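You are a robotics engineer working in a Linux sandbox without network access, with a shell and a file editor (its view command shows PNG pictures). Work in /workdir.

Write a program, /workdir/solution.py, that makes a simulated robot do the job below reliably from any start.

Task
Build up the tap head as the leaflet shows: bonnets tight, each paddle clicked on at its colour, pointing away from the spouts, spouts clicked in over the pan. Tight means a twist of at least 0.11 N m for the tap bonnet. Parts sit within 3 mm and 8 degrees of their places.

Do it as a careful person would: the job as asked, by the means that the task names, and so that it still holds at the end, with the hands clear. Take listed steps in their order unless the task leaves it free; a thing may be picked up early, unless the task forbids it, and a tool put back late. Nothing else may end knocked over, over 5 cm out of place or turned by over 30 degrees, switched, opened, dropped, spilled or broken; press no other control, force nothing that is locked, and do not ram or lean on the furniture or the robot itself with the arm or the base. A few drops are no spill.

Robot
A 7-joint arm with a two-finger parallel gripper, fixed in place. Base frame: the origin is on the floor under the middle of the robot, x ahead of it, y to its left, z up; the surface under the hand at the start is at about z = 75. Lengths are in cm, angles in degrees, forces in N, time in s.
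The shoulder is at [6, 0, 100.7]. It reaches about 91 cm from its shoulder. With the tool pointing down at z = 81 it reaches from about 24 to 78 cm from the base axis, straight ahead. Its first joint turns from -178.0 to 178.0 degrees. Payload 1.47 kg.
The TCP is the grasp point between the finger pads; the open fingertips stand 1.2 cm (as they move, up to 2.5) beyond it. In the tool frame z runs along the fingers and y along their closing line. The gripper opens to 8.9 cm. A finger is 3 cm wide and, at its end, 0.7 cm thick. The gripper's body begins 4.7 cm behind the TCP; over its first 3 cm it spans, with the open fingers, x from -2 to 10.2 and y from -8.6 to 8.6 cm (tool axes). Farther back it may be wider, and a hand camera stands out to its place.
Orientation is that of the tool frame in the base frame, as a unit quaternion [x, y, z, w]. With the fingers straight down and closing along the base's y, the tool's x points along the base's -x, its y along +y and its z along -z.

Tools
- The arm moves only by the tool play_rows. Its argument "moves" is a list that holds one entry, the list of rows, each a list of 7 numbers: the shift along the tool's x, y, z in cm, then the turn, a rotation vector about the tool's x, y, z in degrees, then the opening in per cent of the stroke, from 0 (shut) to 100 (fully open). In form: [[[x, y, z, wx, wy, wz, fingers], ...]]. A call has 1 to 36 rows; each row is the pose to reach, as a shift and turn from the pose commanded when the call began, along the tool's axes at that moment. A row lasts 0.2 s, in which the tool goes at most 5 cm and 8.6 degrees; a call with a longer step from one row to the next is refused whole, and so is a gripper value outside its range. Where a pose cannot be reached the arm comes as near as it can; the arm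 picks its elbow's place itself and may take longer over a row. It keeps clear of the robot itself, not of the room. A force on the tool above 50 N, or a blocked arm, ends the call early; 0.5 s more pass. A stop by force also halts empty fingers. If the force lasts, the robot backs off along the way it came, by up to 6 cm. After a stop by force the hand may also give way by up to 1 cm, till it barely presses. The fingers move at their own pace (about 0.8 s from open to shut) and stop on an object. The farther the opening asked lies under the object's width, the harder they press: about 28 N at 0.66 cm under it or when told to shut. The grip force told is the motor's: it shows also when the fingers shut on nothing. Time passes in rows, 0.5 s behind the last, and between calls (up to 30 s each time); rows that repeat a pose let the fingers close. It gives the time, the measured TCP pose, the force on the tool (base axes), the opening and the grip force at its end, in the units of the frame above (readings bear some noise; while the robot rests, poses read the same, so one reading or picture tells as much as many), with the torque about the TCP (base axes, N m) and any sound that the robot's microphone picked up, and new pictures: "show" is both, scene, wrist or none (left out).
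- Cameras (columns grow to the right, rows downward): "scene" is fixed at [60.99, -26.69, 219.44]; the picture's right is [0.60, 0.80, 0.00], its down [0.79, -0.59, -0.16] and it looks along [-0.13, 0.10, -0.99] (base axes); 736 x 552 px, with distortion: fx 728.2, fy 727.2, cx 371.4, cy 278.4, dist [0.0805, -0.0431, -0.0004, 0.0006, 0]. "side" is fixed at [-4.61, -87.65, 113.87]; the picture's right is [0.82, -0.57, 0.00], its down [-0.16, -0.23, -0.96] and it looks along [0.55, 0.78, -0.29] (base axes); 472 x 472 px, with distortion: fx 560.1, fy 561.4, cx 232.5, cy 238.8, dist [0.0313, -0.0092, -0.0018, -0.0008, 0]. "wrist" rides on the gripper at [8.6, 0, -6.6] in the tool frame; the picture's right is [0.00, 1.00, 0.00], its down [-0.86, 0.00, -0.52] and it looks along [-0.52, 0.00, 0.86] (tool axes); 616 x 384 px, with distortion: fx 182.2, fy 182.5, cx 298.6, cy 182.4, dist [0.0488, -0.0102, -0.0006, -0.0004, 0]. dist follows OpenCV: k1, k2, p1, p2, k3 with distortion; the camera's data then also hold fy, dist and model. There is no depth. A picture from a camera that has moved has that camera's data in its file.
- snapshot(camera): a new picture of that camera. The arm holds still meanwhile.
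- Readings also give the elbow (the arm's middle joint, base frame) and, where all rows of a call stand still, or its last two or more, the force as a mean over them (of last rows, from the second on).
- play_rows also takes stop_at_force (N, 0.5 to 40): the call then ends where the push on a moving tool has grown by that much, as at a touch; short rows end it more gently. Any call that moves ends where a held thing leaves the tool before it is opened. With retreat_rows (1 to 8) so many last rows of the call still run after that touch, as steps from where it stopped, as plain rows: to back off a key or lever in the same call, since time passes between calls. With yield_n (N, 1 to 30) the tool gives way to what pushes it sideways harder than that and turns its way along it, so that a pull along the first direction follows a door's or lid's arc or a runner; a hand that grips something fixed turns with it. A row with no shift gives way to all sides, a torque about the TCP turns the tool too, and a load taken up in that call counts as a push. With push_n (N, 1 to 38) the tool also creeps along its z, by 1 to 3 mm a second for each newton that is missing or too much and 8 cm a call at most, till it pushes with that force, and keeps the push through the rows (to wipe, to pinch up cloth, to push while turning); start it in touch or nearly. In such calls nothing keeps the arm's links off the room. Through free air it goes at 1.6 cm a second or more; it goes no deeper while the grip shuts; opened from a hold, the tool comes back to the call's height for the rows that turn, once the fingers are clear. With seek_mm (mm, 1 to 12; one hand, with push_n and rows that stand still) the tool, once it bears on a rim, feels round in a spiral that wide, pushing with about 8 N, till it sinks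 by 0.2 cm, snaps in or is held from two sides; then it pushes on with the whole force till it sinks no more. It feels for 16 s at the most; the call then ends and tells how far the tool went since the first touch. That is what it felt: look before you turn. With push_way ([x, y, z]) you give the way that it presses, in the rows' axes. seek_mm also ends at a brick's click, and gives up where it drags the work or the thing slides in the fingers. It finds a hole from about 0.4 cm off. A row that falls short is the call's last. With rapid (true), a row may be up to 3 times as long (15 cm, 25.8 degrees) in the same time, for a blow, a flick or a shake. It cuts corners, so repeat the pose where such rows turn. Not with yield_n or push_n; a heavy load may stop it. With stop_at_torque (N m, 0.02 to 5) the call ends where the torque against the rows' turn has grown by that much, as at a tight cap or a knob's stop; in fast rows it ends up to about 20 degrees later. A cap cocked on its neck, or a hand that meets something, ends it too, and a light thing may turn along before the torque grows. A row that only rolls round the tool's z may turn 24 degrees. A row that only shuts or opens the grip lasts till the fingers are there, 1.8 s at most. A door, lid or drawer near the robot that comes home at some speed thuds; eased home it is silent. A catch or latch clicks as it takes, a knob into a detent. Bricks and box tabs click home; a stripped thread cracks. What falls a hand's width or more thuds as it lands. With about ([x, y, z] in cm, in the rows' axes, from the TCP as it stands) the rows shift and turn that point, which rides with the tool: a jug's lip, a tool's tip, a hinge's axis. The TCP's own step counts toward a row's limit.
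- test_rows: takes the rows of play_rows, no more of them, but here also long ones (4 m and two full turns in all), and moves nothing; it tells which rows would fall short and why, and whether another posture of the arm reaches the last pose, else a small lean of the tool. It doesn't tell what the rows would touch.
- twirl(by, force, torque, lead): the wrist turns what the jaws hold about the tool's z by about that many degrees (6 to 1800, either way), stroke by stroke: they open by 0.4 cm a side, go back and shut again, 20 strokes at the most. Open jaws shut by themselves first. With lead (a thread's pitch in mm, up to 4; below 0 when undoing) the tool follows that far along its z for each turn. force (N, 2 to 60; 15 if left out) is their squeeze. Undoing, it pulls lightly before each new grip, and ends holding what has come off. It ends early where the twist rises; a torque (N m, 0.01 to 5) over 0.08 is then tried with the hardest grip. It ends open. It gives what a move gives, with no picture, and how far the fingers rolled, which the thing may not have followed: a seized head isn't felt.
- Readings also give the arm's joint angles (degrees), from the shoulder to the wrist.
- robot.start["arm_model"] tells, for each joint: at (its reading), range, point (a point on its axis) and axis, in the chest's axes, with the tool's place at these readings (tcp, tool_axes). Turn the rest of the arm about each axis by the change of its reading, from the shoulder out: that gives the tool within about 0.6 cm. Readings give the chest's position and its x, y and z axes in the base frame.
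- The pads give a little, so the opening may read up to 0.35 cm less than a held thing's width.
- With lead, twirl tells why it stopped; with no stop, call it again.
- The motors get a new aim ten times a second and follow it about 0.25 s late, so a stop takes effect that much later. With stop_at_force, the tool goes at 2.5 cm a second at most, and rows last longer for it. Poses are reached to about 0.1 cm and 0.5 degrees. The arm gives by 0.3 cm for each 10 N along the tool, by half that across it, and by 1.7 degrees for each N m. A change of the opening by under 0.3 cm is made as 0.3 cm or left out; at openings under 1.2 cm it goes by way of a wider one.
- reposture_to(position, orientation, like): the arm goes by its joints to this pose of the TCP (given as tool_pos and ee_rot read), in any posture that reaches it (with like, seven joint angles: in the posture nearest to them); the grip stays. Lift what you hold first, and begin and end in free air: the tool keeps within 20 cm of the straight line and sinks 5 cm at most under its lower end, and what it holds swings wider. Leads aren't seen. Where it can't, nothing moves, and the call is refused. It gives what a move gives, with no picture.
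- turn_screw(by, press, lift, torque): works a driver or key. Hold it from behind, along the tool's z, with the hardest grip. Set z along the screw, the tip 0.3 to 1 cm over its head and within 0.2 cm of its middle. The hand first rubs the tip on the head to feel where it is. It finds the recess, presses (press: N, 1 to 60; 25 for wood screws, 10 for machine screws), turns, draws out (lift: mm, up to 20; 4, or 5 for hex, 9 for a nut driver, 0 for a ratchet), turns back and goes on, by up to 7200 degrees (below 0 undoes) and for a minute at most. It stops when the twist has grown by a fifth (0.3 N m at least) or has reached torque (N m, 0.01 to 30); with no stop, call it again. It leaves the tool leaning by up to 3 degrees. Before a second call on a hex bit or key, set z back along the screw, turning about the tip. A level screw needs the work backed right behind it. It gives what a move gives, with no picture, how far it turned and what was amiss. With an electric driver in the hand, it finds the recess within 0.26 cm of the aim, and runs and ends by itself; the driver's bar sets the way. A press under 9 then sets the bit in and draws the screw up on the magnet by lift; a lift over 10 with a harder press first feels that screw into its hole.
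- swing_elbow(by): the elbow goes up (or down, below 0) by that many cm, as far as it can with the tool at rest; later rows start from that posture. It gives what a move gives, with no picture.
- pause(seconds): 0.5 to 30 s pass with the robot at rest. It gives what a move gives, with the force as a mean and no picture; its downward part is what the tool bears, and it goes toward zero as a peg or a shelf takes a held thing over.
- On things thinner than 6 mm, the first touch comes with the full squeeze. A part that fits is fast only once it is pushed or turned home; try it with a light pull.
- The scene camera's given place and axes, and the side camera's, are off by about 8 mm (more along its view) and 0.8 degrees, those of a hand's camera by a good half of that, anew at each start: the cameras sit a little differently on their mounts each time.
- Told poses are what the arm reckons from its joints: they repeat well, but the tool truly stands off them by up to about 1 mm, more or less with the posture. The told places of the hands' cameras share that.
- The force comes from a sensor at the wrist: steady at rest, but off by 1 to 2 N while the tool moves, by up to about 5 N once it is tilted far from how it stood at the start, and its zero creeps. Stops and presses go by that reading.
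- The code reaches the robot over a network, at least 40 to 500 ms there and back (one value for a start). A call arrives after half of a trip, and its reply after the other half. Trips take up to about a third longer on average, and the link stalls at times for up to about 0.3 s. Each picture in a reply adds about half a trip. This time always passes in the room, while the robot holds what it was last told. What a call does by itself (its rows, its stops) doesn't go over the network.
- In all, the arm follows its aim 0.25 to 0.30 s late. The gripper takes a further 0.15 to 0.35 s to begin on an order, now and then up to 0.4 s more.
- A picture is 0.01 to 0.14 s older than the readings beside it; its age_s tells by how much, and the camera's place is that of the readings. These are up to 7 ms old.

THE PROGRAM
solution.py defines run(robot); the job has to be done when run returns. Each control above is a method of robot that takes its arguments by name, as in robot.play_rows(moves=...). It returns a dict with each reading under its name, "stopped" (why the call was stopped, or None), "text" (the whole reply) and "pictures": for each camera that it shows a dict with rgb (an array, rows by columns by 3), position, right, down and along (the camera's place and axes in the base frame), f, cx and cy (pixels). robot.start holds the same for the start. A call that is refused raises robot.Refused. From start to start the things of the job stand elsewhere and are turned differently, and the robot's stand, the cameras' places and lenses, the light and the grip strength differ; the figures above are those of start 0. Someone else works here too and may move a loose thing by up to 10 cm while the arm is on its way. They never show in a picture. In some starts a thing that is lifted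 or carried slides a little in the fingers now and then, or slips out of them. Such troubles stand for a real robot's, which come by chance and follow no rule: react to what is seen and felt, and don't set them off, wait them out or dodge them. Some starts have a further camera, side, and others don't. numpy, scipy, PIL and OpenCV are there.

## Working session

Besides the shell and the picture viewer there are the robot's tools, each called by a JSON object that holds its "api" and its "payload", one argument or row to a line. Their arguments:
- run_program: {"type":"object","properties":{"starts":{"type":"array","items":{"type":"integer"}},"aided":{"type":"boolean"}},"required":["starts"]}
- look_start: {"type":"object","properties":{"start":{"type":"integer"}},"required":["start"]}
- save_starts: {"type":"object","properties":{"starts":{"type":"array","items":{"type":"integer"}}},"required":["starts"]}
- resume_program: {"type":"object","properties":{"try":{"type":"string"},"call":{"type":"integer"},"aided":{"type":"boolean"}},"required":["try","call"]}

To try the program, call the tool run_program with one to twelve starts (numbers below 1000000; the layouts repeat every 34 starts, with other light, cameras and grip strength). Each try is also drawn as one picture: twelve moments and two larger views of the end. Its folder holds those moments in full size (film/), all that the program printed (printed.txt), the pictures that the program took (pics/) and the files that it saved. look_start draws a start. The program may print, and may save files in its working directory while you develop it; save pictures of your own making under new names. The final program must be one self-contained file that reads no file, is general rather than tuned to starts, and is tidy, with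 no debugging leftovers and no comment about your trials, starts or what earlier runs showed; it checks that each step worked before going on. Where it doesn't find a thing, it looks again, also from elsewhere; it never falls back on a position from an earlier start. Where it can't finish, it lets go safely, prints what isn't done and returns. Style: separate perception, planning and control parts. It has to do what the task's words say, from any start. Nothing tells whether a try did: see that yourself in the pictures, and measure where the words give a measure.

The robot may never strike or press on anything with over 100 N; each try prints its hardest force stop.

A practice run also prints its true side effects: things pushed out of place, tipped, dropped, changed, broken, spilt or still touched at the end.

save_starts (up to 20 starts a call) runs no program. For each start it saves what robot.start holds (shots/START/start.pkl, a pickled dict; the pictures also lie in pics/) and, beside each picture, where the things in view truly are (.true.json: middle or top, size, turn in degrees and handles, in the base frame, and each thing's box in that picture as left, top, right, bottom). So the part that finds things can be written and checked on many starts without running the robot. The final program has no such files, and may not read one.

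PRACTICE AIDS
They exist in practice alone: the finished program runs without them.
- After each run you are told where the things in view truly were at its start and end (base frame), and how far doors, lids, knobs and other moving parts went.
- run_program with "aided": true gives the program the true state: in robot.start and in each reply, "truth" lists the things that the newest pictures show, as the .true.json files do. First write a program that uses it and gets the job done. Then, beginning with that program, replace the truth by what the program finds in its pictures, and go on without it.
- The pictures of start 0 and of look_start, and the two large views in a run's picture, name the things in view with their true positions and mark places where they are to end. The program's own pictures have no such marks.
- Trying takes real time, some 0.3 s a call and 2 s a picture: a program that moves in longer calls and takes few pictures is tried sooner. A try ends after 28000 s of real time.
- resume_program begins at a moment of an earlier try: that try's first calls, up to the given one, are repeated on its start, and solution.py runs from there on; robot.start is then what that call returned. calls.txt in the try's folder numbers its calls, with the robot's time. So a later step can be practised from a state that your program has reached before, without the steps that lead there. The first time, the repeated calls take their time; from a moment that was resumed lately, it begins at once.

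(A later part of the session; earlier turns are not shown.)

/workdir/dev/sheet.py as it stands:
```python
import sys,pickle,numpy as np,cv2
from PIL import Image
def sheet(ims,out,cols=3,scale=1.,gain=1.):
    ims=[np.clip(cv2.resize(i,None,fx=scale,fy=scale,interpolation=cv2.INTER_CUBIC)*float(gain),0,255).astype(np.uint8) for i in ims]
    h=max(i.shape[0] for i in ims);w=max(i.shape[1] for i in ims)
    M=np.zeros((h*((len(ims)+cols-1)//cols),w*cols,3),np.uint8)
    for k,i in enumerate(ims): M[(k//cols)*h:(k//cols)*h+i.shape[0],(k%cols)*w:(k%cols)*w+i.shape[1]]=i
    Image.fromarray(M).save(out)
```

```bash
cd /workdir && cat src/30_bench*
```

```text
# =============================================================================
# Perception: what lies on the bench
# =============================================================================

def disc(width):
    return cv2.getStructuringElement(cv2.MORPH_ELLIPSE, (width, width))


def stamp(shape, outlines, grow=0):
    image = np.zeros(shape, np.uint8)
    for points in outlines:
        cv2.fillConvexPoly(image, cv2.convexHull(np.round(points * 16).astype(np.int32)), 1, shift=4)
    return cv2.dilate(image, disc(2 * grow + 1))


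def blobs(mask):
    """The (column, row) cells of each connected patch of a mask."""
    count, labels = cv2.connectedComponents(mask.astype(np.uint8))
    cells = np.argwhere(labels)
    return [cells[labels[tuple(cells.T)] == k, ::-1] for k in range(1, count)]


def steepness(view, points):
    rays = view.camera.p - points
    return rays[..., 2] / np.linalg.norm(rays, axis=-1)


def best_views(views, points, count=4):
    """The views that show some points best: whole, near and from above."""
    def worth(view):
        middle = points.mean(0)
        shown = (view.sample(view.map("open"), points) > 0.99).mean()
        return shown ** 2 * max(steepness(view, middle) - 0.45, 0) / np.linalg.norm(view.camera.p - middle)

    return [view for view in sorted(views, key=worth, reverse=True)[:count] if worth(view) > 0]


class Grid:
    """Square cells over the station, laid out along the head's axes."""
    STEP = 0.2
    HALF = np.array([36.0, 62.0])
    SHAPE = tuple(2 * round(half / 0.2) + 1 for half in HALF)

    def __init__(self, head):
        self.frame = head.spot(-5, 0, 0)

    def cells(self, points):
        """(column, row) of some points."""
        return ((self.frame.local(points)[..., :2] + self.HALF) / self.STEP)[..., ::-1]

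    def place(self, cell, yaw=0.0):
        return self.frame @ Pose.flat(*(np.asarray(cell)[::-1] * self.STEP - self.HALF), 0.0, yaw)

    def cover(self, solids, grow=0.0):
        return stamp(self.SHAPE, [self.cells(solid) for solid in solids], round(grow / self.STEP)) > 0


class Ground(Grid):
    """The footprints of all things: the cells where no good view sees wood. What is explained gets erased."""

    def __init__(self, views, head):
        super().__init__(head)
        self.views = views
        points = plane_grid(self.frame.raised(0.8), *self.HALF, self.STEP)
        worth = np.array([view.sample(view.map("open"), points) * steepness(view, points) for view in views], np.float32)
        order = np.argsort(-worth, 0)[:4]
        self.usable = np.take_along_axis(worth, order, 0) > 0.5
        self.shares = [np.nonzero((order == k) & self.usable) for k in range(len(views))]
        self.pixels = [view.project(points[share[1:]]).astype(np.float32) for view, share in zip(views, self.shares)]
        self.hidden = ~self.usable

        self.solid, self.dark = (self.layers(name, 1.0).min(0) for name in ("solid", "dark"))
        self.shine = np.nan_to_num(np.sort(self.layers("shine", np.nan), 0)[1])
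        self.colour = colour_masks(self.layers("tint", [0.0, 0.0])[0])
        floor = (self.solid > 0.5).mean(1) > 0.9
        self.bench = np.convolve(floor, np.ones(7), "same")[:, None] == 0
        self.solid *= self.bench * ~tape_cells(self.colour["yellow"] & (self.solid > 0.3))

    def layers(self, name, unseen):
        """A pixel map as each cell's best views show it."""
        layers = np.full(self.usable.shape + np.shape(unseen), unseen, np.float32)
        for view, share, pixels in zip(self.views, self.shares, self.pixels):
            layers[share] = lookup(PIXEL_MAPS[name](view), pixels)
        return layers

    def erase(self, solids):
        for view, share, pixels in zip(self.views, self.shares, self.pixels):
            self.hidden[share] |= lookup(view.paint(solids, 2), pixels) > 0
        self.solid[self.hidden.all(0) & self.usable[0] | self.cover(solids, 0.3)] = 0.0

    def heights(self):
        """How high the things not yet explained may be: low in front, and as steep as a leaflet at the back.

        Off the bench there is a token height, so that nothing gets set down there.
        """
        footprints = cv2.morphologyEx(((self.solid > 0.5) & self.usable[0]).astype(np.uint8), cv2.MORPH_OPEN, disc(9))
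        back = np.arange(self.SHAPE[0]) * self.STEP - self.HALF[0] - 7.0
        return np.where(self.bench, footprints * np.clip(1.75 * back, 5.0, 27.0)[:, None], 0.25).astype(np.float32)

    def matches(self, kind, evidence):
        """The poses at which a long thing's footprint stands out, the best first."""
        evidence = cv2.morphologyEx(evidence, cv2.MORPH_CLOSE, disc(5))[::2, ::2]
        scores = []
        for yaw in range(0, 180, 3):
            inside = stamp((73, 73), [(kind.solids[0] @ about_z(yaw).T)[:, 1::-1] * 0.95 / (2 * self.STEP) + 36])
            band = cv2.dilate(inside, disc(7)) - cv2.dilate(inside, disc(3))
            scores.append(cv2.filter2D(evidence, -1, inside / inside.sum() - band / band.sum()))
        best = np.max(scores, 0)
        while best.max() > 0.45:
            column, row = cv2.minMaxLoc(best)[3]
            yield self.place((2 * column, 2 * row), 3 * np.argmax([score[row, column] for score in scores]))
            cv2.circle(best, (column, row), 8, 0.0, -1)

    def patches(self, colour, smallest, largest):
        """The middle of each footprint of a colour and an area, turned along its length."""
        mask = cv2.morphologyEx(self.solid * self.colour[colour], cv2.MORPH_CLOSE, disc(5))
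        found = []
        for cells in blobs(cv2.blur(mask, (3, 3)) > 0.35):
            if smallest < len(cells) * self.STEP ** 2 < largest:
                along = np.linalg.svd(cells - cells.mean(0), full_matrices=False)[2][0]
                found.append(self.place(cells.mean(0), heading(along[::-1])))
        return found

    def glints(self, barred):
        """(strength, place) of small spots that shine like chrome, outside of some barred cells."""
        lines = np.maximum(*(cv2.morphologyEx(self.shine, cv2.MORPH_OPEN, np.ones(shape, np.uint8))
                             for shape in ((1, 17), (17, 1))))
        spots = cv2.GaussianBlur(self.shine - lines, (0, 0), 2.2)
        peaks = (spots == cv2.dilate(spots, disc(13))) & (spots > 0.03) & self.bench & ~barred
        return [(float(spots[row, column]), self.place((column, row))) for row, column in np.argwhere(peaks)]


def tape_cells(yellow):
    """The cells of long yellow lines, but for those on which something yellow lies."""
    yellow = yellow.astype(np.uint8)
    runs = cv2.blur(cv2.dilate(yellow, np.ones((1, 3), np.uint8)).astype(np.float32), (1, 61)) > 0.8
    lines = cv2.dilate(runs.astype(np.uint8), np.ones((81, 3), np.uint8))
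    beside = cv2.morphologyEx(yellow * (1 - lines), cv2.MORPH_OPEN, np.ones((3, 2), np.uint8))
    return (yellow * lines * (1 - cv2.dilate(beside, np.ones((1, 21), np.uint8)))) > 0


def colour_masks(tint):
    u, v = np.moveaxis(tint, -1, 0)
    return {"red": v > 1.5, "orange": (v > 0.25) & (v <= 1.5), "yellow": (u > 1.2) & (v < -0.1),
            "blue": u < -0.9, "grey": (u > -0.9) & (u < 1.2) & (np.abs(v) <= 0.25)}


def settle(kind, guesses, views, shift=0.5, spin=8.0):
    """The thing at the best of some guessed poses, after fitting."""
    best = Thing(kind, guesses[0])
    for guess in guesses:
        thing = Thing(kind, guess)
        seen = best_views(views, np.vstack(thing.solids)[::3])
        if seen:
            thing.pose, thing.support = fit_outline(kind, guess, seen, on_bench(kind, thing.upright, shift, spin))
            best = max(best, thing, key=lambda t: t.support)
    return best


def hole_shows(pose, views):
    """How surely, from 0 to 1, some views show a dark hole in the middle of a paddle hub's face at a pose."""
    depths = [0.0]
    centres = plane_grid(pose, 0.3, 0.3, 0.1).reshape(-1, 1, 3)
    for view in views:
        facing = unit(view.camera.p - pose.p) @ pose.R[:, 2]
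        if facing > 0.3 and (view.sample(view.map("open"), pose.at(ring(1.1, 0))) > 0.99).all():
            hole, rim = (view.sample(view.map("light"), centres + ring(r, 0, 12) @ pose.R.T) for r in (0.14, 0.68))
            depths.append((1 - hole.mean(1) / (np.sort(rim, 1)[:, 1] + 1)).max())
    return float(ramp(np.max(depths), 0.15, 0.4))


def hub_clue(thing, views):
    """What speaks for a paddle's pose besides its outline: the hole in its hub is on the underside."""
    if thing.kind is not PADDLE:
        return 0.0
    under, top = thing.pose @ Pose(np.zeros(3), turn([180, 0, 0])), thing.pose @ Pose.flat(0, 0, 1.85)
    return 0.2 * (hole_shows(under, views) - hole_shows(top, views)) + 0.05 * thing.upright


def find_paddle(spot, views):
    """The paddle, lying in any way, whose footprint has its middle and its length at a spot."""
    near, turned = best_views(views, spot.p[None]), [spot, spot @ Pose.flat(0, 0, 0, 180)]
    return max((settle(PADDLE, [PADDLE.laid(rest, place) for place in turned], views, 0.8, 15.0)
                for rest in range(len(PADDLE.rests))), key=lambda paddle: paddle.support + hub_clue(paddle, near))


def find_plunger(spot, views):
    """The plunger, standing or lying, whose cup is at a spot."""
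    lying = [spot @ Pose.flat(0, 0, 0, yaw) @ PLUNGER.rests[1].shifted([0, 0.5, 0]) for yaw in range(0, 360, 20)]
    return settle(PLUNGER, [spot] + lying, views, 0.5, 12.0)


def find_leaflet(ground):
    """The leaflet, in slices: it leans back at 60 degrees from its front edge."""
    solid = cv2.morphologyEx((ground.solid > 0.5).astype(np.uint8), cv2.MORPH_CLOSE, disc(7))
    solid = cv2.morphologyEx(solid, cv2.MORPH_OPEN, np.ones((33, 33), np.uint8))
    columns = np.abs(np.arange(Grid.SHAPE[1]) * Grid.STEP - Grid.HALF[1]) < STATION_HALF_WIDTH - 2
    cells = max(blobs(solid * columns * (np.arange(Grid.SHAPE[0]) > Grid.SHAPE[0] // 2)[:, None]), key=len, default=[])
    if len(cells) * Grid.STEP ** 2 < 300:
        return []
    front = np.array([(c, cells[cells[:, 0] == c, 1].min()) for c in np.unique(cells[:, 0])])
    dy, dx, *middle = cv2.fitLine(front[10:-10].astype(np.float32), cv2.DIST_WELSCH, 0, 0.01, 0.01).ravel()
    edge = ground.place(middle, heading([dx * np.sign(dy), abs(dy)]) - 90)
    spread = edge.local([ground.place(cell).p for cell in cells[::7]])
    sides = spread[spread[:, 0] < 7, 1]
    slices = [box((x, 22.0), (sides.min() - 0.2, sides.max() + 0.2), (0, 1.75 * (x + 0.6))) for x in np.arange(0, 15, 0.5)]
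    return [Thing(Kind("leaflet", slices, []), edge)]


def find_long_things(ground, wanted):
    """The pan and the grille, if they are still loose, and the two dark holders."""
    things = []
    for kinds in ((PAN,), (RACK, PEG_PLATE), (RACK, PEG_PLATE), (GRILLE,)):
        kinds = [kind for kind in kinds if kind in wanted and kind not in [thing.kind for thing in things]]
        if kinds:
            evidence = {PAN: ground.solid * (1 - ground.dark), GRILLE: np.maximum(ground.solid, ground.dark * ground.bench)}
            for guess in islice(ground.matches(kinds[0], evidence.get(kinds[0], ground.solid)), 3):
                thing = max((settle(kind, [guess], ground.views, 0.8, 3.0) for kind in kinds), key=lambda t: t.support)
                if thing.support > 0.3:
                    things.append(thing)
                    ground.erase(thing.solids)
                    ground.dark[ground.cover(thing.solids, 1.0)] = 0.0
                    break
    return things


def find_spouts(rack, views):
    """The spouts that stand in a rack."""
    found = []
    arch = np.array([[x, 0, z] for x, z in SPOUT_PATH[3:-1]])
    for hole in RACK_HOLES:
        guesses = [rack.pose @ Pose.flat(0, hole, RACK_FLOOR, yaw) @ Pose(np.zeros(3), turn([0, -SPOUT_LEAN, 0]))
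                   for yaw in range(0, 360, 10)]
        seen = best_views(views, guesses[0].p + ring(4, 7, 8), 6)
        shine = [np.mean([view.sample(view.map("shine"), pose.at(arch)) for view in seen]) for pose in guesses]
        pose, support = fit_outline(SPOUT, guesses[int(np.argmax(shine))], seen, [(np.zeros(3), 8 * UP)])
        if support > 0.22:
            found.append(Thing(SPOUT, pose, support=support))
    return found


def floor_height(points, things, carriers=(TAP_HEAD, PEG_PLATE, RACK, GRILLE), inset=0.0):
    """The level that a part at each of some places must be resting on."""
    tops = BENCH_Z
    for thing in things:
        if thing.kind in carriers and thing.upright:
            spots = thing.pose.local(points)[..., :2]
            for solid in thing.kind.solids:
                over = ((solid.min(0)[:2] + inset < spots) & (spots < solid.max(0)[:2] - inset)).all(-1)
                tops = np.maximum(tops, over * (thing.pose.p[2] + solid[:, 2].max()))
    return tops


def find_springs(ground, things):
    """Whatever shines like a spring. Only a close look tells for sure, and whether it stands or lies."""
    head = things[0]
    barred = [solid for thing in things[1:] if thing.kind is not PEG_PLATE for solid in thing.solids]
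    barred += [head.pose.at(solid) for solid in (BLOCK, LUGS, POCKET[0])]
    footprints = cv2.blur(ground.solid, (5, 5))
    found = []
    for strength, spot in ground.glints(ground.cover(barred, 0.3)):
        floor = floor_height(spot.p, things)
        if floor > BENCH_Z or lookup(footprints, ground.cells(spot.p[None]))[0] > 0.4:
            spring = settle(SPRING, [spot.at_height(floor)], ground.views)
            found.append(replace(spring, support=spring.support + strength))
    return [spring for spring in found if spring.support > 0.24]


@dataclass
class Stock:
    """What is known to be on the bench."""
    head: Head
    fixed: list                                  # the tap head and what has been fitted to it
    loose: list = field(default_factory=list)
    unknown: np.ndarray = None                   # heights of all else, on the Grid
    letdowns: list = field(default_factory=list)     # (kind, place) where a part was not found or not got hold of
    missing: list = field(default_factory=list)      # dropped parts, each where it was last known to be
    album: list = field(default_factory=list)        # (view, the things as they were then)

    @property
    def things(self):
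        return self.fixed + self.loose

    @property
    def racks(self):
        return [thing for thing in self.loose if thing.kind is RACK]

    def beyond_tape(self, pose):
        return abs(self.head.pose.local(pose.p)[1]) - STATION_HALF_WIDTH

    def remember(self, views):
        for view, _ in self.album:
            view.forget()
        things = [replace(thing) for thing in self.things]
        self.album += [(view, things) for view in views]

    def changes_since(self, things):
        """The solids of what is known to have come or gone since there were some things."""
        return [solid for some, others in ((things, self.things), (self.things, things)) for thing in some
                if not any(other.kind.name == thing.kind.name and np.linalg.norm(other.pose.p - thing.pose.p) < 0.7
                           for other in others) for solid in thing.solids]

    def pictures_of(self, part, shun):
        """From the album before a part was taken, four pictures from different places that would show it well now."""
        reach = 4 + part.kind.size
        spots = plane_grid(Pose.flat(*part.middle[:2], floor_height(part.middle, self.things) + 1), reach, reach, reach / 4)
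        ranked = []
        for view, things in self.album[:part.taken_after]:
            telling = view.sample(view.map("open") * (1 - view.paint(self.changes_since(things), 2)), spots)
            distance = max(np.linalg.norm(view.camera.p - spots, axis=-1).mean(), 16)
            ranked.append(((telling * steepness(view, spots)).mean() ** 2 / distance / (1 + shun.count(view)), view, things))
            view.forget()
        chosen = []
        for _, view, things in sorted(ranked, key=lambda entry: -entry[0]):
            if all(np.linalg.norm(view.camera.p - other.camera.p) > 7 for other, _ in chosen):
                chosen.append((view, things))
        return chosen[:4]

    def doubt(self, thing):
        self.letdowns.append((thing.kind, thing.middle))
        if thing.witnesses and thing in self.loose:
            self.loose.remove(thing)
            self.missing.append(thing)

    def doubts(self, thing):
        """How often a part of this kind was looked or reached for at this place in vain."""
        return sum(kind is thing.kind and np.linalg.norm(place - thing.middle) < 0.8 for kind, place in self.letdowns)

    def promise(self, thing):
        """How good a choice a thing is. Those beyond the tape rather belong to others, and a rack tips least
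        if its middle spout is the last to go."""
        balances = thing.kind is SPOUT and any(np.linalg.norm(rack.pose.p - thing.pose.p) < 2 for rack in self.racks)
        return thing.support - 0.25 * balances - 0.5 * self.doubts(thing) - 0.06 * max(self.beyond_tape(thing.pose) + 2, 0) - 0.3 * (not thing.upright)

    def update(self, views):
        """Finds all things in and near the station anew."""
        ground = Ground(views, self.head)
        self.loose = [thing for thing in self.loose if thing.witnesses]
        ground.erase([solid for thing in self.things for solid in thing.solids])
        for leaflet in find_leaflet(ground):
            self.loose.append(leaflet)
            ground.erase(leaflet.solids[::6])
        self.loose += find_long_things(ground, {PAN, GRILLE, RACK, PEG_PLATE} - {thing.kind for thing in self.fixed})
        self.loose += [spout for rack in self.racks for spout in find_spouts(rack, views)]

        def keep(thing, least, colour=""):
            if thing.support > least and self.beyond_tape(thing.pose) < 10:
                self.loose.append(replace(thing, colour=colour))
                ground.erase(thing.solids)

        for colour in COLOURS:
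            for spot in ground.patches(colour, 2.0, 20.0):
                keep(find_paddle(spot, views), 0.42, colour)
        for spot in ground.patches("orange", 0.4, 4.0):
            keep(find_plunger(spot, views), 0.32)
        for spot in ground.patches("grey", 4.0, 12.0):
            keep(settle(BONNET, [spot], views), 0.4)
        for spring in find_springs(ground, self.things):
            keep(spring, 0.0)
        self.unknown = ground.heights()
        self.remember(views)

    def check_springs(self, view, area, half_x, half_y):
        """Replaces the springs guessed on a patch by those that a close view shows there. Gives these."""
        found = springs_in(view, area, half_x, half_y, partial(floor_height, things=self.things))
        for guess in [thing for thing in self.loose if thing.kind is SPRING]:
            if any(np.linalg.norm(guess.middle - spring.middle) < 1.25 for spring in found):
                self.loose.remove(guess)
            elif (np.abs(area.local(guess.middle)[:2]) < [half_x, half_y]).all():
                self.loose.remove(guess)
                self.doubt(guess)
        self.loose += found
        return found

    def refit(self, thing, views, shift):
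        """Fits a loose part's pose to close views. Gives how well the last of them bears it out."""
        if thing.witnesses:
            thing.pose = fit_stray(thing, views + thing.witnesses, self.things, 0.3).pose
        elif thing.kind is SPRING:
            if len(views) == 1:
                middle = thing.middle
                found = self.check_springs(views[0], Pose.flat(*middle[:2], middle[2] - 0.7), shift, shift)
                if not found:
                    return 0.0
                nearest = min(found, key=lambda spring: np.linalg.norm(spring.middle - middle))
                thing.pose, thing.support = nearest.pose, nearest.support
                self.loose[self.loose.index(nearest)] = thing
                return thing.support
        elif thing.kind is GRILLE and thing.bottom > BENCH_Z + 0.5:
            seen = match_shading(thing, views[0], 0.2)
            thing.pose = seen.pose
            return seen.support
        elif thing.kind is SPOUT:
            rack = min(self.racks, key=lambda t: np.linalg.norm(t.pose.p - thing.pose.p))
            hole = rack.pose.inverse() @ thing.pose
            rack.pose, _ = fit_outline(RACK, rack.pose, views, on_bench(RACK, True, shift, 3.0))
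            thing.pose, _ = fit_outline(SPOUT, rack.pose @ hole, views, [(np.zeros(3), 8 * UP)])
        else:
            spin = 3.0 if thing.kind in (PAN, GRILLE) else 10.0
            thing.pose, _ = fit_outline(thing.kind, thing.pose, views, on_bench(thing.kind, thing.upright, shift, spin))
        thing.support = support_of(thing, views[-1])
        return thing.support
```

```bash
cd /workdir && cat src/10_view* src/25_fit*; cat dev/rl.py dev/ed.py dev/inject.py
```

```text
# =============================================================================
# Perception: pictures
# =============================================================================

@dataclass
class Rig:
    """What is known of the hand camera; refined once the tap head has been seen."""
    mount: Pose                                  # the told camera frame in the tool frame
    error: Pose = field(default_factory=lambda: Pose(np.zeros(3), np.eye(3)))
    wood: np.ndarray = None                      # chroma of the bench top
    white: np.ndarray = None                     # chroma of the tap head's deck


def told_camera(picture):
    u, _, vt = np.linalg.svd(np.array([picture["right"], picture["down"], picture["along"]]).T)
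    return Pose(np.array(picture["position"], float), u @ vt)


def told_tool(reading):
    return Pose(np.array(reading["tool_pos"], float), Rotation.from_quat(reading["ee_rot"]).as_matrix())


def chroma(rgb):
    """Log ratios red/green and blue/green, which shade and exposure leave alone."""
    log = np.log(np.asarray(rgb, np.float32) + 6.0)
    return np.stack([log[..., 0] - log[..., 1], log[..., 2] - log[..., 1]], -1)


def ramp(value, zero, one):
    return np.clip((value - zero) / (one - zero), 0.0, 1.0).astype(np.float32)


def lookup(image, pixels, outside=0.0):
    """Bilinear samples of an image at an array of (column, row) positions."""
    flat = np.asarray(pixels, np.float32).reshape(-1, 2)
    count = len(flat)
    grid = np.resize(flat, (count // 1024 + 1, np.clip(count, 1, 1024), 2))
    values = cv2.remap(image, grid, None, cv2.INTER_LINEAR,
                       borderMode=cv2.BORDER_CONSTANT, borderValue=(outside,) * 4)
    values = values.reshape((-1,) + image.shape[2:])[:count]
    return values.reshape(pixels.shape[:-1] + image.shape[2:])


def plane_grid(pose, half_x, half_y, step):
    """Points on the x-y plane of a pose; the first index runs along its x."""
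    xs, ys = (np.arange(-round(h / step), round(h / step) + 1) * step for h in (half_x, half_y))
    x, y = np.meshgrid(xs, ys, indexing="ij")
    return pose.at(np.stack([x, y, np.zeros_like(x)], -1))


class View:
    """One picture of the hand camera with its geometry."""

    def __init__(self, picture, opening, rig):
        self.picture = picture["rgb"]
        self.told = told_camera(picture)
        self.opening, self.rig = opening, rig
        self.focal = np.array([picture["f"], picture.get("fy", picture["f"])], float)
        self.centre = np.array([picture["cx"], picture["cy"]], float)
        self.dist = np.array(picture.get("dist", np.zeros(5)), float)
        self._maps = {}

    @property
    def rgb(self):
        return self.map("rgb")

    @property
    def camera(self):
        return self.told @ self.rig.error

    @property
    def tool(self):
        return self.told @ self.rig.mount.inverse()

    def project(self, points, camera=None):
        q = (camera or self.camera).local(points)
        depth = np.maximum(q[..., 2], 0.1)
        x, y = q[..., 0] / depth, q[..., 1] / depth
        r2 = np.minimum(x * x + y * y, 4.0)
        k1, k2, p1, p2, k3 = self.dist
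        gain = 1 + r2 * (k1 + r2 * (k2 + r2 * k3))
        bent = np.stack([x * gain + 2 * p1 * x * y + p2 * (r2 + 2 * x * x),
                         y * gain + p1 * (r2 + 2 * y * y) + 2 * p2 * x * y], -1)
        return np.where(q[..., 2:] > 0.1, np.clip(bent, -20, 20) * self.focal + self.centre, -4000.0)

    def on_level(self, pixels, z):
        """Where the rays through some pixels meet the level z."""
        bent = (np.asarray(pixels, float).reshape(-1, 1, 2) - self.centre) / self.focal
        straight = cv2.undistortPointsIter(bent, np.eye(3), self.dist, None, None, (3, 30, 1e-6))
        rays = np.c_[straight.reshape(-1, 2), np.ones(len(bent))] @ self.camera.R.T
        return self.camera.p + rays * ((z - self.camera.p[2]) / np.minimum(rays[:, 2:], -1e-3))

    def sample(self, image, points, outside=0.0):
        return lookup(image, self.project(points), outside)

    def paint(self, solids, grow=0):
        """Mask of the pixels that some convex solids cover."""
        mask = np.zeros(self.rgb.shape[:2], np.uint8)
        for solid in solids:
            pixels = self.project(solid)
            pixels = pixels[pixels[:, 0] > -3999]
            if len(pixels) > 2:
                hull = cv2.convexHull(np.round(pixels * 16).astype(np.int32))
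                cv2.fillConvexPoly(mask, hull, 1, shift=4)
        return cv2.dilate(mask, np.ones((2 * grow + 1,) * 2, np.uint8))

    def map(self, name):
        """A per-pixel map by its name in PIXEL_MAPS, worked out once."""
        if name not in self._maps:
            self._maps[name] = PIXEL_MAPS[name](self)
        return self._maps[name]

    def forget(self):
        self._maps.clear()


def open_map(view):
    """1 where the hand itself does not block the picture."""
    body = box((-2.0, 3.9), (-5.5, 5.5), (-4.7, -7.0))
    solids = [view.tool.at(s) for s in finger_solids(view.opening) + [body]]
    return 1.0 - view.paint(solids, 1 if view.rig.wood is not None else 10).astype(np.float32)


def chroma_map(view):
    return chroma(cv2.GaussianBlur(view.rgb, (0, 0), 0.6))


def tint_map(view):
    """Chroma as (u, v): anything grey is near (0, 0), the bench's wood near (1, 0)."""
    dx, dy = view.rig.wood - view.rig.white
    return ((chroma_map(view) - view.rig.white) @ np.array([[dx, -dy], [dy, dx]]) / (dx * dx + dy * dy)).astype(np.float32)


def solid_map(view):
    """1 where something other than the bench's wood shows."""
    u, v = np.moveaxis(tint_map(view), -1, 0)
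    other = np.maximum.reduce([ramp(u, 0.7, 0.35), ramp(np.abs(v), 0.18, 0.45), ramp(u, 1.45, 1.9)])
    light = view.map("light")
    around = cv2.medianBlur(light.astype(np.uint8), 31).astype(np.float32) + 5
    other = np.maximum(other, ramp(light / around, 0.55, 0.35))
    return cv2.morphologyEx(other, cv2.MORPH_CLOSE, np.ones((3, 3), np.uint8))


def shine_map(view):
    """High on thin streaks, light or dark, such as chrome shows."""
    light = view.map("light")
    streaks = np.abs(light - cv2.medianBlur(light.astype(np.uint8), 15)) / view.map("level")
    return cv2.GaussianBlur(np.minimum(streaks, 0.5), (0, 0), 1.5)


PIXEL_MAPS = {
    "rgb": lambda view: np.asarray(view.picture, np.float32)[..., :3],
    "open": open_map,
    "chroma": chroma_map,
    "light": lambda view: view.rgb.mean(-1),
    "level": lambda view: float(np.percentile(view.map("light"), 70)),
    "tint": tint_map,
    "solid": solid_map,
    "shine": shine_map,
    "dark": lambda view: ramp(cv2.GaussianBlur(view.map("light"), (0, 0), 2.0) / view.map("level"), 0.7, 0.55),
}


# =============================================================================
# Perception: fitting a thing's outline to pictures
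# =============================================================================

def outline(view, solids):
    """Points on the outline of some convex solids that a view shows, and their outward pixel directions."""
    eye = view.camera.p

    def flatten(points):
        return (points[:, :2] - eye[:2]) / np.maximum(eye[2] - points[:, 2:], 0.5) * view.focal[0]

    hulls = [solid[cv2.convexHull(flatten(solid).astype(np.float32), returnPoints=False)[:, 0]] for solid in solids]
    points, normals = [], []
    for hull in hulls:
        loop = np.vstack([hull, hull[:1]])
        lengths = np.r_[0, np.cumsum(np.linalg.norm(np.diff(flatten(loop), axis=0), axis=1))]
        marks = np.arange(0.7, lengths[-1] - 0.1, 1.5)
        here, ahead = (np.stack([np.interp(m, lengths, c) for c in loop.T], 1) for m in (marks, marks + 0.1))
        bare = np.ones(len(here), bool)
        for other in hulls:
            if other is not hull:
                corners = flatten(other)
                sides = np.roll(corners, -1, 0) - corners
                inward = sides[:, ::-1] * [-1, 1] / (np.linalg.norm(sides, axis=1, keepdims=True) + 1e-9)
                bare &= (flatten(here) @ inward.T - (corners * inward).sum(1)).min(1) < -0.3
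        along = view.project(ahead) - view.project(here)
        points.append(here[bare])
        normals.append((along[:, ::-1] * [-1, 1] / (np.linalg.norm(along, axis=1, keepdims=True) + 1e-9))[bare])
    points, normals = np.vstack(points), np.vstack(normals)
    pixels = view.project(points)
    shown = np.all([lookup(view.map("open"), pixels + t * normals) > 0.99 for t in (-2, 3)], 0)
    return points[shown], normals[shown]


def edge_profiles(view, pixels, normals, offsets):
    """How much each offset along each normal looks like an edge; changes of hue count most."""
    inner, outer = (lookup(view.rgb, pixels[:, None] + normals[:, None] * (offsets + shift)[:, None])
                    for shift in (-0.9, 0.9))
    grey = (inner - outer).mean(-1, keepdims=True)
    contrast = np.linalg.norm(inner - outer - grey, axis=-1) + 0.3 * np.abs(grey[..., 0])
    return np.tanh(contrast / (0.25 * view.map("level")))


def fit_outline(kind, pose, views, freedoms, rounds=2):
    """Moves a pose till the thing's outline lies on edges. Gives the pose and how well edges bear it out.

    Each freedom is (shift, turn) in the base frame: the farthest that the pose may be off in that way.
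    """
    def moved(pose, amounts):
        shift, spin = np.tensordot(amounts, freedoms, 1)
        return Pose(pose.p + shift, turn(spin) @ pose.R)

    freedoms = np.array(freedoms, float)
    count, support = len(freedoms), 0.0
    if count < 4:
        lattice, sizes = np.array(list(product(np.linspace(-1, 1, 9), repeat=count))), (1.0, 0.3, 0.09)
    else:
        lattice, sizes = np.random.default_rng(0).uniform(-1, 1, (1500, count)), np.geomspace(0.7, 0.07, 6)
        lattice[0] = 0.0
    for _ in range(rounds):
        seen = []
        for view in views:
            points, normals = map(np.vstack, zip(*(outline(view, [pose.at(s) for s in group]) for group in kind.looks)))
            pixels, own = view.project(points), pose.local(points)
            slopes = [((view.project(moved(pose, 0.1 * e).at(own)) - pixels) * normals).sum(1) * 10 for e in np.eye(count)]
            seen.append((view, pixels, normals, np.array(slopes).T))
        slopes = np.vstack([s[3] for s in seen])
        if len(slopes) < 10:
            return pose, 0.0
        reach = np.ceil(1.4 * np.abs(slopes).sum(1).max())
        offsets = np.arange(-reach, reach + 0.1, 0.25)
        edges = np.vstack([edge_profiles(*s[:3], offsets) for s in seen if len(s[1])]).astype(np.float32)
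        amounts = np.zeros(count)
        for size in sizes:
            blur = max(2.4, size * np.percentile(np.abs(slopes), 90) * 0.7)
            smooth = cv2.GaussianBlur(edges, (0, 0), blur, sigmaY=1e-3)
            trials = amounts + size * lattice
            columns = np.clip(np.round((trials @ slopes.T + reach) * 4).astype(int), 0, len(offsets) - 1)
            scores = smooth[np.arange(len(slopes)), columns].mean(1)
            best = np.argmax(scores - 0.005 * (trials ** 2).sum(1))
            amounts, support = trials[best], float(scores[best])
        pose, freedoms = moved(pose, amounts), freedoms * 0.4
    return pose, support


def on_bench(kind, upright, shift, spin):
    """The freedoms of a thing that rests on something level."""
    still = np.zeros(3)
    ways = [([shift, 0, 0], still), ([0, shift, 0], still)]
    return ways if kind.round and upright else ways + [(still, spin * UP)]


def in_space(thing, shift):
    """The freedoms of a thing that may lie in any way; it turns about its middle."""
    lever = thing.middle - thing.pose.p
    angle = shift / np.linalg.norm(np.vstack(thing.solids) - thing.middle, axis=1).max()
    return [(shift * axis, np.zeros(3)) for axis in np.eye(3)] \
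        + [(np.cross(lever, angle * axis), np.degrees(angle * axis)) for axis in np.eye(3)]


def support_of(thing, view):
    """How well a view bears out a thing's pose. A long thing's ends must show as well as its sides."""
    pose, support = fit_outline(thing.kind, thing.pose, [view], on_bench(thing.kind, True, 0.08, 0.3), 1)
    if thing.kind in (PAN, GRILLE):
        points, normals = outline(view, [pose.at(solid) for solid in thing.kind.looks[0]])
        ends = np.abs(pose.local(points)[:, 0]) < thing.kind.looks[0][0][:, 0].max() - 0.3
        if ends.sum() > 8:
            edges = edge_profiles(view, view.project(points[ends]), normals[ends], np.arange(-1.0, 1.1, 0.5))
            print("   ends", round(support, 2), round(float(edges.mean(0).max()), 2))  # DEV
            return min(support, float(edges.mean(0).max()))
    return support


"""helpers to load run logs"""
import sys,pickle,glob; sys.path.insert(0,'/workdir/dev')
import numpy as np,cv2
import sol
from sol import *
from sheet import sheet
def path(run):
    return sorted(glob.glob(f'/workdir/runs/*{run}'))[-1]
def load(run):
    return pickle.load(open(path(run)+'/log.pkl','rb'))
def pic(r,c='wrist'):
    p=dict(r['pictures'][c]); p['rgb']=cv2.imdecode(p['rgb'],1); return p
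def views(log,rig=None):
    s=log[0][2]
    rig=rig or Rig(told_tool(s).inverse()@told_camera(s['pictures']['wrist']))
    out=[];op=s['opening']
    for i,(n,kw,r,w) in enumerate(log):
        op=r.get('opening',op)
        if 'wrist' in r['pictures']:
            v=View(pic(r),op,rig); v.i=i; v.where=w; v.truth=r.get('truth'); out.append(v)
    return out,rig
SH=np.array([6,0,100.7])
def setup(run):
    log=load(run); vs,rig=views(log)
    f=path(run)+'/calib.pkl'
    import os
    if os.path.exists(f):
        rig.error,rig.wood,rig.white,rig.mount,hp,hc=[Pose(*x) if isinstance(x,list) else x for x in pickle.load(open(f,'rb'))]; head=Head(hp,hc)
    else:
        cal=[v for v in vs if 'calibrate' in v.where][-8:]
        ms=[]
        for v in cal:
            ms.append(told_tool(log[v.i-1][2]).inverse()@v.told)
        rig.mount=Pose(np.mean([m.p for m in ms],0),Rotation.from_matrix([m.R for m in ms]).mean().as_matrix())
        head=find_head(cal[0],SH); m=calibrate(cal,head,rig); learn_colours(cal,head,rig)
        pickle.dump([[x.p,x.R] if isinstance(x,Pose) else x for x in (rig.error,rig.wood,rig.white,rig.mount,head.pose,head.colours)],open(f,'wb'))
    for v in vs: v.forget()
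    return log,vs,rig,head
def truths(vs):
    T={}
    for v in vs:
        for t in v.truth or []: T[(t['name'],tuple(t['centre']))]=t
    return list(T.values())
SURV=['014_start1','014_start10']+[f'015_start{k}' for k in (36,39,45,48,50,55,58,59,62,66,34)]
def true_thing(t):
    n=t['name']; c=np.array(t['centre']); z=t['foot_top_z'][0]; y=t['yaw']; d=lambda a: about_z(a)[:,0]
    if t['tilt']>45:
        k={'tap spring':SPRING}.get(n)
        if k is None: return None
        return Thing(k,k.laid(1,Pose.flat(c[0],c[1],c[2]-.7,y+180)))
    if 'pan' in n: return Thing(PAN,Pose.flat(c[0],c[1],z,y+90))
    if 'grille' in n: return Thing(GRILLE,Pose.flat(c[0],c[1],z,y+90))
    if 'plunger' in n: return Thing(PLUNGER,Pose.flat(c[0],c[1],z))
    if 'spring' in n: return Thing(SPRING,Pose.flat(c[0],c[1],z))
    if 'bonnet' in n: return Thing(BONNET,Pose.flat(c[0],c[1],z))
    if 'paddle' in n: c=c-1.85*d(y+90); return Thing(PADDLE,Pose.flat(c[0],c[1],z,y+90),n.split()[0])
    if 'spout' in n:
        c=c-2.85*d(y-90); R=about_z(y+90)@turn([0,-3,0]); return Thing(SPOUT,Pose(np.r_[c[:2],z]+0.1*d(y+90),R))
def overlay(v,things,half=40,scale=4,gain=1.3,centre=None):
    c=v.project(np.vstack(things[0].solids).mean(0) if centre is None else centre).round().astype(int)
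    M=np.array([[scale,0,-(c[0]-half)*scale+(scale-1)/2],[0,scale,-(c[1]-half)*scale+(scale-1)/2]],float)
    im=np.clip(cv2.warpAffine(v.rgb,M,(2*half*scale,2*half*scale),flags=cv2.INTER_CUBIC)*gain,0,255).astype(np.uint8)
    for t,col in zip(things,[(0,255,0),(255,0,255),(0,255,255)]*9):
        P=np.vstack([outline(v,[t.pose.at(s) for s in g])[0] for g in t.kind.looks])
        for p in v.project(P)@M[:,:2].T+M[:,2]: cv2.circle(im,tuple(np.round(p).astype(int).tolist()),0 if scale<4 else 1,col,-1)
    return im
def near_views(vs,p,dmax=38,steep=.6):
    out=[v for v in vs if np.linalg.norm(v.camera.p-p)<dmax and unit(v.camera.p-p)[2]>steep and (v.sample(v.map('open'),p+ring(1.2,0.5,6))>.99).all()]
    return sorted(out,key=lambda v:np.linalg.norm(v.camera.p-p))
def stock_of(run):
    log,vs,rig,head=setup(run); sv=[v for v in vs if 'survey' in v.where or 'calibrate' in v.where][:18]
    st=Stock(head,[Thing(TAP_HEAD,head.pose)]); st.update(sv); return st,Kinematics(log[0][2]),[t for t in map(true_thing,truths(sv)) if t],rig
KINDS={k.name:k for k in (PAN,GRILLE,PLUNGER,SPRING,BONNET,PADDLE,SPOUT,RACK,PEG_PLATE,TAP_HEAD)}
def untuple(t): return t and t[0] in KINDS and Thing(KINDS[t[0]],Pose(t[1],t[2]),t[3],t[4]) or None
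def traced_state(run,n):
    """stock as it was after the look round that followed trace n"""
    log,vs,rig,head=setup(run); d=pickle.load(open(path(run)+f'/trace_{n:04d}.pkl','rb'))
    things=[t for t in map(untuple,d['things']) if t]
    fixed=[t for t in things if t.kind is TAP_HEAD or (t.support==0 and np.abs(head.pose.local(t.pose.p)[:2]).max()<12)]
    wit=[v for v in vs if v.i in d['snaps']]
    found=find_dropped(untuple(d['part']),wit,[c.astype(np.float32)/255 for c in d['changes']],things)
    st=Stock(head,fixed)
    if found: found.witnesses=wit; st.loose.append(found)
    sv=[v for v in vs if v.i>n and 'survey' in v.where][:10]
    if len(sv)==10: st.update(sv)
    return st,Kinematics(log[0][2]),found,wit,vs,d
def sub(f,a,b,n=1):
    import glob
    f=glob.glob(f'/workdir/src/{f}*')[0]
    s=open(f).read(); assert a in s,(f,a[:80]); open(f,'w').write(s.replace(a,b,n))

# ---- dev: deliberate drops, to test the recovery ----
_ODDS = dict(pan=.5, grille=.1, plunger=.15, spring=.05, bonnet=.05, paddle=.4, spout=.5)
_rng = None; _count = {}
_carry = Handler.carry
def _dropping(self, pose, height):
    global _rng
    _rng = _rng or np.random.default_rng(int(1e4 * abs(self.stock.head.pose.p[0] * 977)) % 99991)
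    name = self.part.kind.name; fitting = pose.p[2] > 75.4
    if fitting and not self.arm.job.failures and _rng.random() < _ODDS[name]:
        load = [skin(replace(self.part, pose=self.grasp.tool.inverse()).solids, 1.5)]
        path = self.planner().route(self.arm.aim, (pose @ self.grasp.tool).raised(height), self.arm.wrist, self.arm.opening, load)
        far = np.cumsum([0] + [np.linalg.norm(a.p - b.p) + 0.3 for a, b in zip(path, path[1:])])
        k = int(np.searchsorted(far, max(0, 1.4 * _rng.random() - .4) * far[-1]))
        if k: self.arm.follow(path[:k])
        self.arm.grip = self.arm.opening + 1.2; self.arm.follow(path[k:k + 5] + [path[min(k + 4, len(path) - 1)]] * 2); self.arm.set_grip(self.arm.grip); self.arm.set_grip(self.arm.grip)
        self.holding = lambda: (self.__dict__.pop('holding'), False)[1]
        raise Trouble(f'INJECTED drop at {self.stock.head.pose.local(self.arm.pose.p).round()}')
    return _carry(self, pose, height)
Handler.carry = _dropping
_init = Job.__init__
def _init2(self, robot): _init(self, robot); self.arm.job = self
Job.__init__ = _init2
Job.TRIES = 5
```

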